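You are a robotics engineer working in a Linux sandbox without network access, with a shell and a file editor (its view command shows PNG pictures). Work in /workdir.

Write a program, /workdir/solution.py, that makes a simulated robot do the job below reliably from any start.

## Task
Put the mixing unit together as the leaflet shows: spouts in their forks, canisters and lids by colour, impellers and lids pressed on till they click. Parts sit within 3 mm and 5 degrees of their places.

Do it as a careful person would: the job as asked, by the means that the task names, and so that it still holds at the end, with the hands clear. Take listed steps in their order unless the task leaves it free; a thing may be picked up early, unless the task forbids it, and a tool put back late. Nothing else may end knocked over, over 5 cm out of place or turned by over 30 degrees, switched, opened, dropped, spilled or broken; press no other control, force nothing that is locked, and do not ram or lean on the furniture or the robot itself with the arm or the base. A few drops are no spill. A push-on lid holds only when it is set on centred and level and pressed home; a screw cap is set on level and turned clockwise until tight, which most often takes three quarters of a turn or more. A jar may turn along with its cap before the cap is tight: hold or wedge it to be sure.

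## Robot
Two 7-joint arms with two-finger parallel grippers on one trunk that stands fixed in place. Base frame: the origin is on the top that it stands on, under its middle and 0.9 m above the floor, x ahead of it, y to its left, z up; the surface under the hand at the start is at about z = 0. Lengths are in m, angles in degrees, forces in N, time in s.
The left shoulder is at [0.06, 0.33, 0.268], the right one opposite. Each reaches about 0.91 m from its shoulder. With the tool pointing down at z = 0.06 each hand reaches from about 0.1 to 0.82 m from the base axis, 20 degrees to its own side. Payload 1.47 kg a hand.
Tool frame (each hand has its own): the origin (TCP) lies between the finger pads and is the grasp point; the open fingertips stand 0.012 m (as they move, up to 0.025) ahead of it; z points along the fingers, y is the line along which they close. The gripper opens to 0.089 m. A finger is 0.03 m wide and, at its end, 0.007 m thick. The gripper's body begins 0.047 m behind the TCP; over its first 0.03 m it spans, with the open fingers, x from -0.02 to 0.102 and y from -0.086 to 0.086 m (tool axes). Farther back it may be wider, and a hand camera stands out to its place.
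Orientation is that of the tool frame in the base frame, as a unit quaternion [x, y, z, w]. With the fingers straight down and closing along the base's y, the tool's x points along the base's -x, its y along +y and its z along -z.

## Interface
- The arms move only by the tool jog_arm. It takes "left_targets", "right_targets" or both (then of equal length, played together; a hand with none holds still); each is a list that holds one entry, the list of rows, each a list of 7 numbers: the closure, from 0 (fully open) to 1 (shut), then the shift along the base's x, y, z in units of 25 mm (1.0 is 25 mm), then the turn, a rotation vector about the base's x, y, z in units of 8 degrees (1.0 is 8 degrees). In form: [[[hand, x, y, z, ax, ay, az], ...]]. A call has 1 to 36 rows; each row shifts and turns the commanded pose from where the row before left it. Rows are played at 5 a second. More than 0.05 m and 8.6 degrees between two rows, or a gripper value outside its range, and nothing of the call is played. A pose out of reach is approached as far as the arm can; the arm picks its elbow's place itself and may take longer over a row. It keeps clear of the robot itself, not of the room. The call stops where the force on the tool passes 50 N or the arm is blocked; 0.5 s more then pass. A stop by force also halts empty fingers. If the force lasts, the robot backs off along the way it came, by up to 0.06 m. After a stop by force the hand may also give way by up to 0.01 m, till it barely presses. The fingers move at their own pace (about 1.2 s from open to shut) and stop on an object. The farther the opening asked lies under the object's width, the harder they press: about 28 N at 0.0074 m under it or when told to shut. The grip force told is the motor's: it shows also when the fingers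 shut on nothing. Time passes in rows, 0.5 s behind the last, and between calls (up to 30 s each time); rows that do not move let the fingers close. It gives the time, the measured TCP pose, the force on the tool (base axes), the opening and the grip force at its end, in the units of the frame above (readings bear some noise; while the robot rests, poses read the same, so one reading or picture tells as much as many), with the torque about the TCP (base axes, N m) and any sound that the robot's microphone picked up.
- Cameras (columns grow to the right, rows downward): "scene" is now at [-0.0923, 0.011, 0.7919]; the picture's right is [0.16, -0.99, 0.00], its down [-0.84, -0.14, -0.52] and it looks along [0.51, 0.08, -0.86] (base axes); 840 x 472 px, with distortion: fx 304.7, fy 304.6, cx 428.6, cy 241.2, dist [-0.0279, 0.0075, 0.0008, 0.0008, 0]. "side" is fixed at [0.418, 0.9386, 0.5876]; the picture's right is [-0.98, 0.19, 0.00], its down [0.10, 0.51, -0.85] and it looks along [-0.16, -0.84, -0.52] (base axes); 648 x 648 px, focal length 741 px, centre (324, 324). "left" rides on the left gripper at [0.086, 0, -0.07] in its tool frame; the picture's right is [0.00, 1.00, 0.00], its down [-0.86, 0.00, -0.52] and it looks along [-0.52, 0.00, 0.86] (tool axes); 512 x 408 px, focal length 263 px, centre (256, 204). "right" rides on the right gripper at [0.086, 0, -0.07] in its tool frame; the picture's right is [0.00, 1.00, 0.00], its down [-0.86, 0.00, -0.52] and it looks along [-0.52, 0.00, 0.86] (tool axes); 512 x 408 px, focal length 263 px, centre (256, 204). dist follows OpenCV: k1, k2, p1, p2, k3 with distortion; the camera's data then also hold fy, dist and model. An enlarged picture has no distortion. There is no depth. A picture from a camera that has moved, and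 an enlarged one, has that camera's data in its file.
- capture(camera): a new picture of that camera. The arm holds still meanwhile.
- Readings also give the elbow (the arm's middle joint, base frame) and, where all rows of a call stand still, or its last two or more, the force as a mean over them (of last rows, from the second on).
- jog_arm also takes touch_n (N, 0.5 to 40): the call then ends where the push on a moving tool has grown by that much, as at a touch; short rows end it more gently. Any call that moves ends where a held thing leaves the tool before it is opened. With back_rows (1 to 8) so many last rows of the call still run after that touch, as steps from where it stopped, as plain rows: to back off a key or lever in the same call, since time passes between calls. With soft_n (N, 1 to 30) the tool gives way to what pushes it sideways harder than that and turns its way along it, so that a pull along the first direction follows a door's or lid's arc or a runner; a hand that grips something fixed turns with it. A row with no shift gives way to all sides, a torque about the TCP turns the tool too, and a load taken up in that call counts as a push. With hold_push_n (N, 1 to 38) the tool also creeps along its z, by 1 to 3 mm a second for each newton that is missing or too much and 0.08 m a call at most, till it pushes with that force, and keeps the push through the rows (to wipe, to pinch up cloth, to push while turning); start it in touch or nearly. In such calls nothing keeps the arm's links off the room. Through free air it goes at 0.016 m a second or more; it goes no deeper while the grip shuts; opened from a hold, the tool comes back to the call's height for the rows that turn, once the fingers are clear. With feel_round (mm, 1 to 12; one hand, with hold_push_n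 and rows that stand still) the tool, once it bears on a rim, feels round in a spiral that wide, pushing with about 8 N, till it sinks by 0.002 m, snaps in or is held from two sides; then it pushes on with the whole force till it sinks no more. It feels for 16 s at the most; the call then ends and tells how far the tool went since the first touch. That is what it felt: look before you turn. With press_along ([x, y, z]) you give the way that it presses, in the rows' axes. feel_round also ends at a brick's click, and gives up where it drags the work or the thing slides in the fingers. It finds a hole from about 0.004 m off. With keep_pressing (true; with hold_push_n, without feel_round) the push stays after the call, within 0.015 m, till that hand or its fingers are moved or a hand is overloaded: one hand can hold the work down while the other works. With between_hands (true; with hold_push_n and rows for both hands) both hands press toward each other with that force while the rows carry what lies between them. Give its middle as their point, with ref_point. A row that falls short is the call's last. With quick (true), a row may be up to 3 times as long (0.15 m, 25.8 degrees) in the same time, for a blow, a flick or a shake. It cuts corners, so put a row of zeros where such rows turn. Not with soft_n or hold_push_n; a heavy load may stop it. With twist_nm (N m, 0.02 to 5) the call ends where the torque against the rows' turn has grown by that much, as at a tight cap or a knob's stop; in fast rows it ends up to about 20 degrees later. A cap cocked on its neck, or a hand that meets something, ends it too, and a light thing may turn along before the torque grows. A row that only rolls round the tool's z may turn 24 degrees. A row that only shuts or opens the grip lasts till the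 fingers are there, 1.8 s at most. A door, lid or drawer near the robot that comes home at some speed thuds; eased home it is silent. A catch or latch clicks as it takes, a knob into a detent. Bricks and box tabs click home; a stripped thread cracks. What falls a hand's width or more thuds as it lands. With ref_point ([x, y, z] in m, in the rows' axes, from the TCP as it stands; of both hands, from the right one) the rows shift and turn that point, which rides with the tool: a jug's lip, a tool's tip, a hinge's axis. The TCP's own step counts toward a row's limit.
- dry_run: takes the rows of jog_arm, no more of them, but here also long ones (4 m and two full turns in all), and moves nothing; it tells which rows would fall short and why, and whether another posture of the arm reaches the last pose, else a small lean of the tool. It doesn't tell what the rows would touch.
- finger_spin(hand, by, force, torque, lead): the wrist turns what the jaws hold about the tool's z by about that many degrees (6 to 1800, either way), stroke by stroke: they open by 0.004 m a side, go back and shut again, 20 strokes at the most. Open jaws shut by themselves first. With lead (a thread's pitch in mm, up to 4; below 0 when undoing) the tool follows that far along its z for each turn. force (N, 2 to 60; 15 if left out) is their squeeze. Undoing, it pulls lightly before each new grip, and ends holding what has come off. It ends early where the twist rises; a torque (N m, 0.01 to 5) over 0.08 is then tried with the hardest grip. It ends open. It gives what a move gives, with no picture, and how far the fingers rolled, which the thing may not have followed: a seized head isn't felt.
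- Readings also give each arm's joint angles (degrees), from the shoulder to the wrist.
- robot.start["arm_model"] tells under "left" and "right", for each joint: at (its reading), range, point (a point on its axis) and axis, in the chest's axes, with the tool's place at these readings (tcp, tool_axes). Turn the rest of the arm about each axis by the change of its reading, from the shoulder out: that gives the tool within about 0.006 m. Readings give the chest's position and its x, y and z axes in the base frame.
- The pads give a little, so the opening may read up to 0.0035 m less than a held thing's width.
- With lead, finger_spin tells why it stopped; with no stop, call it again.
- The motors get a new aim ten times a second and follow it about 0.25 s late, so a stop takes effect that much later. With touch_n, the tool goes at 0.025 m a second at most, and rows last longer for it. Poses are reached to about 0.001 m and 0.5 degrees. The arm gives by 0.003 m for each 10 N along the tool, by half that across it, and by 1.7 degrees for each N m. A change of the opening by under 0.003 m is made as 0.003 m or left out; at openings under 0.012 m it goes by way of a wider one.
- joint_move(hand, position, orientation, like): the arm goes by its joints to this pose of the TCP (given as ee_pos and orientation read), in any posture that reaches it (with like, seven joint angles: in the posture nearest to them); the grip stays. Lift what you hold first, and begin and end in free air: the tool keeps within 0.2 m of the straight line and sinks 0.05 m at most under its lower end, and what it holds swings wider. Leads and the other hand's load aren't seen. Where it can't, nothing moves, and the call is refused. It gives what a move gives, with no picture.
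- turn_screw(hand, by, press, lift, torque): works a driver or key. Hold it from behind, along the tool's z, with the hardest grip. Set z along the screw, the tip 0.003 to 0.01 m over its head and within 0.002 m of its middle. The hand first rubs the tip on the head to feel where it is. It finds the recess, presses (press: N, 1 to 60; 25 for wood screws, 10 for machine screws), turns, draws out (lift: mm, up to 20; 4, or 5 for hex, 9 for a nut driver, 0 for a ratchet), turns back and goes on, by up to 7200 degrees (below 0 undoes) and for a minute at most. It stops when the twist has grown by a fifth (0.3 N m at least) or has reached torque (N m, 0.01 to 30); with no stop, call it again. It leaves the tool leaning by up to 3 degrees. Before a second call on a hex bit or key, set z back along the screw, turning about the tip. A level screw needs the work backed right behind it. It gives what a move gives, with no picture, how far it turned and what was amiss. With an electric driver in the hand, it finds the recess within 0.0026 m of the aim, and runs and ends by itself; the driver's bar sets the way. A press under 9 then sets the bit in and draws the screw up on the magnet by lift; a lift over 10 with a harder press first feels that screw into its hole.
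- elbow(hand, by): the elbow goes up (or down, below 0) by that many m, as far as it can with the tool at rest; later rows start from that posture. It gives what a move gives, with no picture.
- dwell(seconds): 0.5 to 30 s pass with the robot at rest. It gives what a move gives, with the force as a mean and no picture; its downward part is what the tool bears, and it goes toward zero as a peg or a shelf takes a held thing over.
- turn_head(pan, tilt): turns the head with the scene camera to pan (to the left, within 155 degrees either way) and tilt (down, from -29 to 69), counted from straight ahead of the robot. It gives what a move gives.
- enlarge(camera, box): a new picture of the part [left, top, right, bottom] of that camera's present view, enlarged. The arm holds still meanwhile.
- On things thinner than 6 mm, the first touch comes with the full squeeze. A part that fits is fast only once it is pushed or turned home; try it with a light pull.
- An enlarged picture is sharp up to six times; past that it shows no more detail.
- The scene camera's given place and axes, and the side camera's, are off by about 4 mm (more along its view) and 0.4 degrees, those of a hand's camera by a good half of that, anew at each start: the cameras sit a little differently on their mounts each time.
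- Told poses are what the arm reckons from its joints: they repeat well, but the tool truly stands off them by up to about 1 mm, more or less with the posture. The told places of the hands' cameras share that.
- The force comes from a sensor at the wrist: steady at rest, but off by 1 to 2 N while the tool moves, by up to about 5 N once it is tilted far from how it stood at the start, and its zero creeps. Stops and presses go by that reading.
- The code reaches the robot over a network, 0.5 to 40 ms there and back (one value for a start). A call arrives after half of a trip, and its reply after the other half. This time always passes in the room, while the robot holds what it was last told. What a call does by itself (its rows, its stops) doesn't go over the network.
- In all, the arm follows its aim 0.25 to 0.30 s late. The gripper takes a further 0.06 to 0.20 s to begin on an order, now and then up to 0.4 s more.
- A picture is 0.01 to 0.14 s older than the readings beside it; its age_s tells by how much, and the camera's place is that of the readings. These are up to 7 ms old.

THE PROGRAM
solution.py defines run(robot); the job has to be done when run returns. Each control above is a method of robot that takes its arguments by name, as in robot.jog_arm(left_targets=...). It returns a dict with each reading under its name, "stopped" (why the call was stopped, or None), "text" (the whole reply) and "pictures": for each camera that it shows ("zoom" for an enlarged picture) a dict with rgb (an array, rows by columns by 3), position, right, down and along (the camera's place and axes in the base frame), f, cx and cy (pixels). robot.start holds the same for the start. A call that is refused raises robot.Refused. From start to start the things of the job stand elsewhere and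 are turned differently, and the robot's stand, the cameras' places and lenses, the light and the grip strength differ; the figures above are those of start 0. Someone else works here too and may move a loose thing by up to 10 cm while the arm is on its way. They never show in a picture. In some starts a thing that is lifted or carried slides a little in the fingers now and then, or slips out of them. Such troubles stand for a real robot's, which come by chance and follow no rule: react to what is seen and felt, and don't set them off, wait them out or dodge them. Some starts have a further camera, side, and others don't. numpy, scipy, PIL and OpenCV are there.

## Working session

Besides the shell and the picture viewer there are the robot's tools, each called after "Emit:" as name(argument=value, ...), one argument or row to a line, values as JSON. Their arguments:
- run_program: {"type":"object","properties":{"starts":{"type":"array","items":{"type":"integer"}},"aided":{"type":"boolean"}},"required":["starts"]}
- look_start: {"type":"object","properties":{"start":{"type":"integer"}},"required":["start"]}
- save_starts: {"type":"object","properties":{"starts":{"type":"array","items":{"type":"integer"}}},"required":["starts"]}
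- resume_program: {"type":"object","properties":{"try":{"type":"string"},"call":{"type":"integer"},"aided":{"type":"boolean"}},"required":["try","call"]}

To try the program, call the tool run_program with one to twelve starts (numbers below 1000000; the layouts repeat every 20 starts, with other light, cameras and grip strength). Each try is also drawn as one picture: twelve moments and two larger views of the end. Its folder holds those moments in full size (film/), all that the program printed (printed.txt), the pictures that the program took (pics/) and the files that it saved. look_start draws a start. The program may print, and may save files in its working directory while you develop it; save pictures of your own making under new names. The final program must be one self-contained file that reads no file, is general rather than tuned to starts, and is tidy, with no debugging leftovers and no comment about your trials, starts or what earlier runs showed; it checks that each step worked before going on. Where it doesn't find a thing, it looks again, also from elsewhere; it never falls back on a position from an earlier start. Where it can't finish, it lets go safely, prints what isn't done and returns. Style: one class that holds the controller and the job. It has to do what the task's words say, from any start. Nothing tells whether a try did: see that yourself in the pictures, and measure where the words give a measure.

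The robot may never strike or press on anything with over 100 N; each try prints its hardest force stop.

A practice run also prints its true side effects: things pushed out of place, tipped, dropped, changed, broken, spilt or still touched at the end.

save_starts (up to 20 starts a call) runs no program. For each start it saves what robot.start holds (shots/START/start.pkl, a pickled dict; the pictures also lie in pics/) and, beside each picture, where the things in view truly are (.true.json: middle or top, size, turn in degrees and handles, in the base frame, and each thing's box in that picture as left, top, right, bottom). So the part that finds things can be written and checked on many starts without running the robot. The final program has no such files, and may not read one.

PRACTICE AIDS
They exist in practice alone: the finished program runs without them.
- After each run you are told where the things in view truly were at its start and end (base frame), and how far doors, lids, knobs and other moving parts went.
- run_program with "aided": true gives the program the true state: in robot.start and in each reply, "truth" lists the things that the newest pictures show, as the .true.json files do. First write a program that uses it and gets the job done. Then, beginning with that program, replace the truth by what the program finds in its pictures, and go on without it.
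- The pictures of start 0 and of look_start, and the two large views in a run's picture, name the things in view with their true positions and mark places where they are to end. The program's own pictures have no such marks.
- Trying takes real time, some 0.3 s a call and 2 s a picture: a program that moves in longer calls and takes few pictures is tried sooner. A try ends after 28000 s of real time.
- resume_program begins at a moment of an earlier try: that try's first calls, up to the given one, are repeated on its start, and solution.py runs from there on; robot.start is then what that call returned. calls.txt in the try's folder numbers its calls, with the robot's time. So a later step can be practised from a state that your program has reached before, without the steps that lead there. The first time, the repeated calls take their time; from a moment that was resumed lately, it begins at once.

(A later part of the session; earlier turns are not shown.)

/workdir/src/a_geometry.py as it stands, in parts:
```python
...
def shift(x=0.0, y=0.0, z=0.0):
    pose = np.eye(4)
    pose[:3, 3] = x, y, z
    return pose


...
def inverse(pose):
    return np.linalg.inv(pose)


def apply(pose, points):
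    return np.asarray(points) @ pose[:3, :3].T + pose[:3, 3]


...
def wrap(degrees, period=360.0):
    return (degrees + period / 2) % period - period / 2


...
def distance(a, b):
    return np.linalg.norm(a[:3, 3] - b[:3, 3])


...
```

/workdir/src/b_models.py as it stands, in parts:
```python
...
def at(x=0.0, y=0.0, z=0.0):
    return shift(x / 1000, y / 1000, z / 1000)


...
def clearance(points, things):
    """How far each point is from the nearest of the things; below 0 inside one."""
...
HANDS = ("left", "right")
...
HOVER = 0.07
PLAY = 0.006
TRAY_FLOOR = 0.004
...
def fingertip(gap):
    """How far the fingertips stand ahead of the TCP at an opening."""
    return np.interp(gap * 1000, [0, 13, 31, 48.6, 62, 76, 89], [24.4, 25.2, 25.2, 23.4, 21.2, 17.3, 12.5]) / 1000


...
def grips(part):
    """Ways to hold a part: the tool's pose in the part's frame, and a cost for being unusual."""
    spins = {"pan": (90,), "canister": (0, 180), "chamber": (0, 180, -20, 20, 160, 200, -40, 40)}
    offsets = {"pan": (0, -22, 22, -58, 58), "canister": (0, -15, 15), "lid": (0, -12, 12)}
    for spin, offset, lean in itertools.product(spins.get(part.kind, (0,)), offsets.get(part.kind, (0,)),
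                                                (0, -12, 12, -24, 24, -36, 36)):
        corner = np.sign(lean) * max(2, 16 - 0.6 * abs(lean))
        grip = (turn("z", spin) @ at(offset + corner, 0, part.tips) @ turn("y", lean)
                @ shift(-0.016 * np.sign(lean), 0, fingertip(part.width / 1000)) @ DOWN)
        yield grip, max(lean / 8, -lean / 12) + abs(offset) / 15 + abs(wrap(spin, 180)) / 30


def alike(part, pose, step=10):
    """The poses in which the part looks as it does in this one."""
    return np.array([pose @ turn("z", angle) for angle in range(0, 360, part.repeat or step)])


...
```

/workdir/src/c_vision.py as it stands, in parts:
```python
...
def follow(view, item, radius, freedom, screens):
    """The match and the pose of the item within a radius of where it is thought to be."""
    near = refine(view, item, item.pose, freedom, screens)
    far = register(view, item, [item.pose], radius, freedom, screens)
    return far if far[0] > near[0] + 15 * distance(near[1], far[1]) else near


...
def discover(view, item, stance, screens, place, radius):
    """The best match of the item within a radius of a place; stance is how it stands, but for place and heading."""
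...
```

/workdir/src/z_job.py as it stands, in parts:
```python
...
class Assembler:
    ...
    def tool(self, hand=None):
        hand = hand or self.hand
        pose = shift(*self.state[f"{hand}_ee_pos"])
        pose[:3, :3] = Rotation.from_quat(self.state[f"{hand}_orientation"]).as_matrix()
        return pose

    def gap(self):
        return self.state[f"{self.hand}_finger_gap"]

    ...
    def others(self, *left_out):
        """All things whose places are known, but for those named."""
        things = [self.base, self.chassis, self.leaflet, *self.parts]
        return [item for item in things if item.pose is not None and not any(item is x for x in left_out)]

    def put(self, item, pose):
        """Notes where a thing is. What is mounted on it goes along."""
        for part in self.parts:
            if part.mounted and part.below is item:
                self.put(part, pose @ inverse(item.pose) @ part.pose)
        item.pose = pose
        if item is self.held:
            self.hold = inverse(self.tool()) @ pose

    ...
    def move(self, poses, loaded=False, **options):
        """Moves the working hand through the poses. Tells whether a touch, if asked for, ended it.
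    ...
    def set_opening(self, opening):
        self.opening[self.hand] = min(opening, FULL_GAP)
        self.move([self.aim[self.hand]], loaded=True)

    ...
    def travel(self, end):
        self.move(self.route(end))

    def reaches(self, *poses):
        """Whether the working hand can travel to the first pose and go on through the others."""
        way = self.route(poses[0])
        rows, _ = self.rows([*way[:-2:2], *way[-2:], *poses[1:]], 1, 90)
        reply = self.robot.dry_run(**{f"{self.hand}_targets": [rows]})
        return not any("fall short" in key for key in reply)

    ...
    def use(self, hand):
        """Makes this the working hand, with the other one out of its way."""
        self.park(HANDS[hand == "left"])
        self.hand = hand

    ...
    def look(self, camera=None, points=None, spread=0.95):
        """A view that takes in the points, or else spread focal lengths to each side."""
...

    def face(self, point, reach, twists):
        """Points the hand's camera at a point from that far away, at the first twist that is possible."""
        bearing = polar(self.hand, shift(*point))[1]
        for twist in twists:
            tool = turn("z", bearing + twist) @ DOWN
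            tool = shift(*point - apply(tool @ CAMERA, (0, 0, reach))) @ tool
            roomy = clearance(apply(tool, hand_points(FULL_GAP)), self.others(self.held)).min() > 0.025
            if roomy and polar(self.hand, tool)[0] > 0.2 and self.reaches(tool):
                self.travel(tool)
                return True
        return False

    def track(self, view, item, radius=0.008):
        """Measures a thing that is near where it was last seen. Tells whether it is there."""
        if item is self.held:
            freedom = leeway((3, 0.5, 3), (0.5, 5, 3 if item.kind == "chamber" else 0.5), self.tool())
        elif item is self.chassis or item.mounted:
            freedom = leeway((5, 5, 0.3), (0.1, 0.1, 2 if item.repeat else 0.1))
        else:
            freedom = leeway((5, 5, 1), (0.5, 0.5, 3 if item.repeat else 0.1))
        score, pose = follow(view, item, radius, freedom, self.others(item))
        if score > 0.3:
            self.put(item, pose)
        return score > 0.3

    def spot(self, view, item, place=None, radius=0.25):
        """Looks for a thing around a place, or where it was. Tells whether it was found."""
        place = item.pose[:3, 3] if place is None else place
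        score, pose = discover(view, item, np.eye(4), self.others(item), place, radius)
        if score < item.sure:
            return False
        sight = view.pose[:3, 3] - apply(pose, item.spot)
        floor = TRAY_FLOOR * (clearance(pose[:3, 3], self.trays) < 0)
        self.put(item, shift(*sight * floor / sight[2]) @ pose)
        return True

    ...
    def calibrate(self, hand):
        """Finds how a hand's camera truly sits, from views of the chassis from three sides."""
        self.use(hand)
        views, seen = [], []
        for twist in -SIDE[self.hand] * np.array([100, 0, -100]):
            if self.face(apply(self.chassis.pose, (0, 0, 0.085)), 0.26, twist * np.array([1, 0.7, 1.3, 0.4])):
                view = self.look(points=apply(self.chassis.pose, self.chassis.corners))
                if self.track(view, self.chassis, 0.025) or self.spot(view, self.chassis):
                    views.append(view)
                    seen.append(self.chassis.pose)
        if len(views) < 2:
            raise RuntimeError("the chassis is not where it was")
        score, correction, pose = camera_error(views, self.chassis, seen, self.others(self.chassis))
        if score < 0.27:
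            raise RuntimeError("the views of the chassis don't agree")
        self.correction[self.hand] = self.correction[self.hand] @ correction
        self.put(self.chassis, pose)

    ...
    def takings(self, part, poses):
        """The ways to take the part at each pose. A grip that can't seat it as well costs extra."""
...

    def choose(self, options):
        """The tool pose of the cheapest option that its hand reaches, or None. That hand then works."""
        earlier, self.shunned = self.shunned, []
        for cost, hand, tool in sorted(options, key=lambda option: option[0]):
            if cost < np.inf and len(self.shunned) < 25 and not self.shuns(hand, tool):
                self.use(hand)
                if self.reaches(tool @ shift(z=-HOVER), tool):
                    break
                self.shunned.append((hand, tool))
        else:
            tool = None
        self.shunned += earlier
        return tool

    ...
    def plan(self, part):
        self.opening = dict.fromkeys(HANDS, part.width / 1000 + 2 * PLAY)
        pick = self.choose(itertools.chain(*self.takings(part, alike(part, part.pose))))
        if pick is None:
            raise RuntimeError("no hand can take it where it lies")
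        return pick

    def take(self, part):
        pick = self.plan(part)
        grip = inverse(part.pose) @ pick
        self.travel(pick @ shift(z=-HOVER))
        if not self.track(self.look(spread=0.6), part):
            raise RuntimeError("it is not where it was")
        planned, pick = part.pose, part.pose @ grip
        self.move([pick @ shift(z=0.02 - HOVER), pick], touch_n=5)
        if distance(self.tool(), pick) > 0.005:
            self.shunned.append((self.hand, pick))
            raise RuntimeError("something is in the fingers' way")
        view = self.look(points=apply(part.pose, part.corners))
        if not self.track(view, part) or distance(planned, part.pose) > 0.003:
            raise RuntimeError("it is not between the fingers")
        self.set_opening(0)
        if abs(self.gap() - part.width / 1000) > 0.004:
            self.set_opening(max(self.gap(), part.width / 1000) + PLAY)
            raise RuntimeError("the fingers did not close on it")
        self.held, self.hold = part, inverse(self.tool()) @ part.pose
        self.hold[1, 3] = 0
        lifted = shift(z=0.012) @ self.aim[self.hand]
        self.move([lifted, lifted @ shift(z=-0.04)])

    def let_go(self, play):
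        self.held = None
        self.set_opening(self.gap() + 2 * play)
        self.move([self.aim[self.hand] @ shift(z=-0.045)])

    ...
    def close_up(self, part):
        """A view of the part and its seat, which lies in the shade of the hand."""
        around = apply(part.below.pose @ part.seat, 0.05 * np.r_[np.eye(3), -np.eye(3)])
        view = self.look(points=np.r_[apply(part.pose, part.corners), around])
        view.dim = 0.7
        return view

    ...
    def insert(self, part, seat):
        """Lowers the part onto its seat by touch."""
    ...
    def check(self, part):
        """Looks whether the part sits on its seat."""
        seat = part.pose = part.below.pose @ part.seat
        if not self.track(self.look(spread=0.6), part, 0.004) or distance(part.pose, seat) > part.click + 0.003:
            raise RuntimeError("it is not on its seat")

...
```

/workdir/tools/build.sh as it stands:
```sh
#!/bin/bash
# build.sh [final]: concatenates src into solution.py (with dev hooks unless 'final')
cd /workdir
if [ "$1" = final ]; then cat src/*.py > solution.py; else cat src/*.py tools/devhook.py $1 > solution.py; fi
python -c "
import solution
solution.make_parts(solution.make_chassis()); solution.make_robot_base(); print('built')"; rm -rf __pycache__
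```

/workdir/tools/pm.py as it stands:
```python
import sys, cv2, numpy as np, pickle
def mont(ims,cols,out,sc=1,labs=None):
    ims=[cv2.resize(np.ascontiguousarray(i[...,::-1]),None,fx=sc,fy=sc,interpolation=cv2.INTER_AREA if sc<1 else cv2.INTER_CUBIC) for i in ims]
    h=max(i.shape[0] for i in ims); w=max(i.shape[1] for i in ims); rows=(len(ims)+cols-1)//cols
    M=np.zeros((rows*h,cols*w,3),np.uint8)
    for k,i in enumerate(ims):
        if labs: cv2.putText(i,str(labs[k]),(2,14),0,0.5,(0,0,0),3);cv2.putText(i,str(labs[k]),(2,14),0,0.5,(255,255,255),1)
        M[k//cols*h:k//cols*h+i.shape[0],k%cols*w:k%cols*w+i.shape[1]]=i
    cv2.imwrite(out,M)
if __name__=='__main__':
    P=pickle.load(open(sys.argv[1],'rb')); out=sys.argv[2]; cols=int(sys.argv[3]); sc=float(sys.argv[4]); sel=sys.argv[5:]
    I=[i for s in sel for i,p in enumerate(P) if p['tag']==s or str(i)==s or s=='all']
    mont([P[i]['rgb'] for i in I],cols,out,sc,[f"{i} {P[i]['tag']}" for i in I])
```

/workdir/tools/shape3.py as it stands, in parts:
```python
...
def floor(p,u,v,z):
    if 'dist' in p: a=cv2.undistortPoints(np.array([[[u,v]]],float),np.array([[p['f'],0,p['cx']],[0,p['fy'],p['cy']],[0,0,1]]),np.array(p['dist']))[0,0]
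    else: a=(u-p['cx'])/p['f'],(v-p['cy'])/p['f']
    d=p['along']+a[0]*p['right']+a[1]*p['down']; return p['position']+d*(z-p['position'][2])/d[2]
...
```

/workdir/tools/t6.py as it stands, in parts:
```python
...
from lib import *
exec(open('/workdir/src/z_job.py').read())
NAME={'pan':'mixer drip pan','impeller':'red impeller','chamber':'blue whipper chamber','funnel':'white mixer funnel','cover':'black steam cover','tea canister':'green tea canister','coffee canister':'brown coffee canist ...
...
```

View /workdir/tmp/m.png

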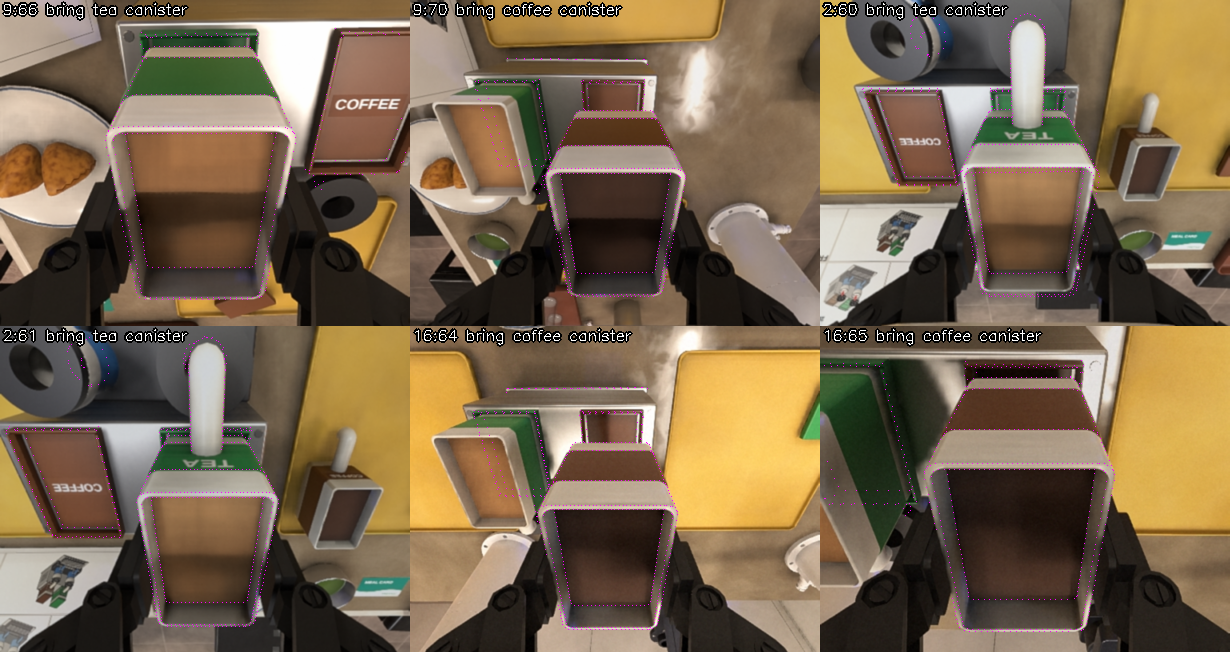

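```bash
cd /workdir; cp src/z_job.py tmp/z_job_020.py; python - <<'E'
def sub(f,*pairs):
    s=open(f).read()
    for a,b in pairs:
        assert s.count(a)==1,(s.count(a),a)
        s=s.replace(a,b)
    open(f,'w').write(s)
open('tools/ed.py','w').write('''def sub(f,*pairs):
    f='/workdir/'+f; s=open(f).read()
    for a,b in pairs:
        assert s.count(a)==1,(s.count(a),a)
        s=s.replace(a,b)
    open(f,'w').write(s)
import re
def fn(f,name,new):
    """replace the def called name (any indent) by new"""
    f='/workdir/'+f; s=open(f).read()
    m=list(re.finditer(r'^( *)def '+name+r'\\(.*\\n(?:(?:\\1 +.*)?\\n)*?(?=\\n*(?:^(?!\\1 )[ ]*\\S|\\Z))',s,re.M))
    assert len(m)>=1,name
    m=m[0]; open(f,'w').write(s[:m.start()]+(new.strip('\\n')+'\\n' if new.strip() else '')+(s[m.end():] if new.strip() else s[m.end():].lstrip('\\n')))
''')
s=open('src/a_geometry.py').read()
s+='''

def joined(things):
    """One model of several things as they stand, in the frame of the first."""
    pieces, count = [], 0
    for item in things:
        model, pose = item.model, inverse(things[0].pose) @ item.pose
        pieces.append(dict(vars(model), triangles=apply(pose, model.triangles), ends=apply(pose, model.ends),
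                           normals=model.normals @ pose[:3, :3].T, sides=model.sides + count))
        count += len(model.triangles)
    return SimpleNamespace(**{key: np.concatenate([piece[key] for piece in pieces]) for key in pieces[0]})
'''
open('src/a_geometry.py','w').write(s)
import sys; sys.path.insert(0,'tools')
from ed import *
sub('src/z_job.py',
('''        score, pose = follow(view, item, radius, freedom, self.others(item))
''','''        group = [item] + [part for part in self.parts[1:] if part.mounted and item is self.chassis]
        whole = SimpleNamespace(**dict(vars(item), model=joined(group)))
        score, pose = follow(view, whole, radius, freedom, self.others(*group))
'''),
('''        score, pose = discover(view, item, np.eye(4), self.others(item), place, radius)
''','''        score, pose = discover(view, item, shift(z=self.floor(place)), self.others(item), place, radius)
'''),
('''        floor = TRAY_FLOOR * (clearance(pose[:3, 3], self.trays) < 0)
        self.put(item, shift(*sight * floor / sight[2]) @ pose)
''','''        self.put(item, shift(*sight * (self.floor(pose[:3, 3]) - pose[2, 3]) / sight[2]) @ pose)
'''),
('''    def put(self, item, pose):
''','''    def floor(self, point):
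        return TRAY_FLOOR * (clearance(point, self.trays) < 0)

    def put(self, item, pose):
'''),
('''    def face(self, point, reach, twists):
''','''    def look_at(self, item, *more):
        """A view that takes in the thing with some room around it, and any more points."""
        return self.look(points=np.concatenate([apply(item.pose, item.bulk + 0.012 * np.sign(item.bulk)), *more]))

    def face(self, point, reach, twists):
'''),
('''                view = self.look(points=apply(self.chassis.pose, self.chassis.corners))
''','''                view = self.look_at(self.chassis)
'''),
('''        view = self.look(points=np.r_[apply(part.pose, part.corners), around])
''','''        view = self.look_at(part, around)
'''),
('''self.track(self.look(spread=0.6), part, 0.004) or distance(part.pose, seat) > part.click + 0.003:''',
 '''self.track(self.look_at(part), part, 0.004) or distance(part.pose, seat) > 0.003 + part.click + part.drop / 4:'''),
('''                self.use(hand)
                if self.reaches(tool @ shift(z=-HOVER), tool):
''','''                self.use(hand)
                if not self.held and abs(self.gap() - opening) > 0.003:
                    self.set_opening(opening)
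                if self.reaches(tool @ shift(z=-HOVER), tool):
'''),
('''    def choose(self, options):''','''    def choose(self, options, opening=None):'''),
('len(self.shunned) < 25','len(self.shunned) < 50'),
('''        self.opening = dict.fromkeys(HANDS, part.width / 1000 + 2 * PLAY)
        pick = self.choose(itertools.chain(*self.takings(part, alike(part, part.pose))))
''','''        pick = self.choose(itertools.chain(*self.takings(part, alike(part, part.pose))), part.width / 1000 + 2 * PLAY)
'''),
)
fn('src/z_job.py','take','''
    def take(self, part):
        pick = self.plan(part)
        grip = inverse(part.pose) @ pick
        self.shunned.append((self.hand, pick))
        self.travel(pick @ shift(z=-HOVER))
        if not self.track(self.look_at(part), part, 0.011):
            raise RuntimeError("it is not where it was")
        pick = part.pose @ grip
        self.move([pick @ shift(z=0.02 - HOVER), pick], touch_n=5)
        if distance(self.tool(), pick) > 0.005:
            raise RuntimeError("something is in the fingers' way")
        self.set_opening(0)
        if abs(self.gap() - part.width / 1000) < 0.004:
            self.held = part
        if not (self.held and self.track(self.look_at(part), part, 0.004)):
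            self.let_go(max(PLAY, (part.width / 1000 + PLAY - self.gap()) / 2))
            raise RuntimeError("the fingers did not close on it")
        lifted = shift(z=0.012) @ self.aim[self.hand]
        self.move([lifted, lifted @ shift(z=-0.04)])
''')
sub('src/b_models.py',
('''        yield grip, max(lean / 8, -lean / 12) + abs(offset) / 15 + abs(wrap(spin, 180)) / 30
''','''        cost = max(lean / 8, -lean / 12) + abs(offset) / 15 + abs(wrap(spin, 180)) / 30
        yield grip, cost
        if 0 < abs(lean) < 30:
            yield grip @ at(14 * np.sign(lean), 0, min(0, part.tips - 8)), cost + 3
'''))
E
cat tools/t6.py; python - <<'E'
import sys; sys.path.insert(0,'/workdir/tools')
from lib import *
p=THINGS['tea impeller']
for g,c in grips(p):
    t=fingertip(0.014); print(round(c,1),(apply(g,[(-.016,0,t),(.016,0,t),(0,0,-.1)])*1000).round(1)[:,::2].tolist())
E
```

```text
# offline: plan costs for all layouts from truth, relay places
from lib import *
exec(open('/workdir/src/z_job.py').read())
NAME={'pan':'mixer drip pan','impeller':'red impeller','chamber':'blue whipper chamber','funnel':'white mixer funnel','cover':'black steam cover','tea canister':'green tea canister','coffee canister':'brown coffee canister','tea lid':'green canister lid','coffee lid':'brown canister lid'}
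def setup(i):
    st=pickle.load(open(f'/workdir/shots/{i}/start.pkl','rb')); A=Assembler(SimpleNamespace(start=st)); L=layout(i); A.hand='left'
    A.chassis.pose=[t for t in L if t.kind=='chassis'][0].pose
    for p in A.parts:
        c=[t for t in L if t.name==NAME.get(p.name,NAME.get(p.kind))]
        if c: p.pose=c[0].pose; L=[t for t in L if t is not c[0]]
    cov=max((p.pose[:3,3] for p in A.parts if p.kind=='funnel'),key=lambda x:x[1]); dx=round((cov[0]-0.293)/0.05)*0.05; dy=round((cov[1]+0.075)/0.05)*0.05
    A.trays=[SimpleNamespace(pose=shift(0.28+dx,y+dy),solids=[solid(150,135,-500,500)]) for y in (-0.16,0.38)]
    A.leaflet.pose=shift(0.555+dx,-0.18+dy)@turn('z',180)
    return A
class Stop(Exception): pass
if __name__=='__main__':
  for i in map(int,sys.argv[1:]):
    A=setup(i); out=[]
    for p in A.parts:
        if p.pose is not None:
            t=time.time(); c,h,tool=min(itertools.chain(*A.takings(p,alike(p,p.pose))),key=lambda o:o[0]); out.append(f'{c:.0f}{h[0]}'); A.hand=h
            if c>30:
                A.held=p; A.hold=inverse(tool)@p.pose
                def ch(o):
                    c,h,tl=min(o,key=lambda x:x[0]); out.append(f'[relay {c:.1f} {tw(p.pose)[[0,1,5]].round()}->{tw(tl@A.hold)[[0,1,5]].round()} {time.time()-t:.1f}s]'); raise Stop
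                A.choose=ch
                try: A.set_down(p)
                except Stop: pass
                A.held=None
        p.pose=p.below.pose@p.seat; p.mounted=True
    print(i,*out,flush=True)
0.0 [[-16.0, 8.0], [16.0, 8.0], [0.0, 133.2]]
1.0 [[-8.8, 8.0], [22.5, 14.7], [-19.2, 133.8]]
4.0 [[-22.5, 5.1], [8.8, 11.7], [-32.9, 130.9]]
1.5 [[-22.5, 14.7], [8.8, 8.0], [19.2, 133.8]]
4.5 [[-8.8, 11.7], [22.5, 5.1], [32.9, 130.9]]
2.0 [[-2.0, 8.0], [27.2, 21.0], [-38.3, 128.9]]
5.0 [[-14.8, 2.3], [14.4, 15.3], [-51.1, 123.2]]
3.0 [[-27.2, 21.0], [2.0, 8.0], [38.3, 128.9]]
6.0 [[-14.4, 15.3], [14.8, 2.3], [51.1, 123.2]]
3.0 [[-2.0, 8.0], [23.9, 26.8], [-62.6, 118.7]]
4.5 [[-23.9, 26.8], [2.0, 8.0], [62.6, 118.7]]
```

```bash
cd /workdir; python - <<'E'
import sys; sys.path.insert(0,'tools')
from ed import *
sub('src/b_models.py',('''        if 0 < abs(lean) < 30:
            yield grip @ at(14 * np.sign(lean), 0, min(0, part.tips - 8)), cost + 3
''','''        if abs(lean) == 24 and not offset:
            yield grip @ at(19 * np.sign(lean), 0, -2), cost + 3
'''),('(0, -22, 22, -58, 58)','(0, -22, 22, -56, 56, -69, 69)'))
E
tools/build.sh; python -c "import ast;ast.parse(open('/workdir/solution.py').read())"; grep -n "def take" -A26 src/z_job.py | tail -12; cd tools; OMP_NUM_THREADS=1 python t6.py 13 19
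```

```text
built
344-            self.let_go(max(PLAY, (part.width / 1000 + PLAY - self.gap()) / 2))
345-            raise RuntimeError("the fingers did not close on it")
346-        lifted = shift(z=0.012) @ self.aim[self.hand]
347-        self.move([lifted, lifted @ shift(z=-0.04)])
348-
349-    def let_go(self, play):
350-        self.held = None
351-        self.set_opening(self.gap() + 2 * play)
352-        self.move([self.aim[self.hand] @ shift(z=-0.045)])
353-
354-    def free_places(self, part):
355-        """Where the part can stand for a while: on a tray or, for the long pan, across an empty bay."""
13 17r 9r 3r 1r 2l 1l 1r 4r 4r 3l 3l 4r 4l
19 13l 6l 4r 2l 2l 1l 1r 4r 4r 3l 3l 4r 4l
```

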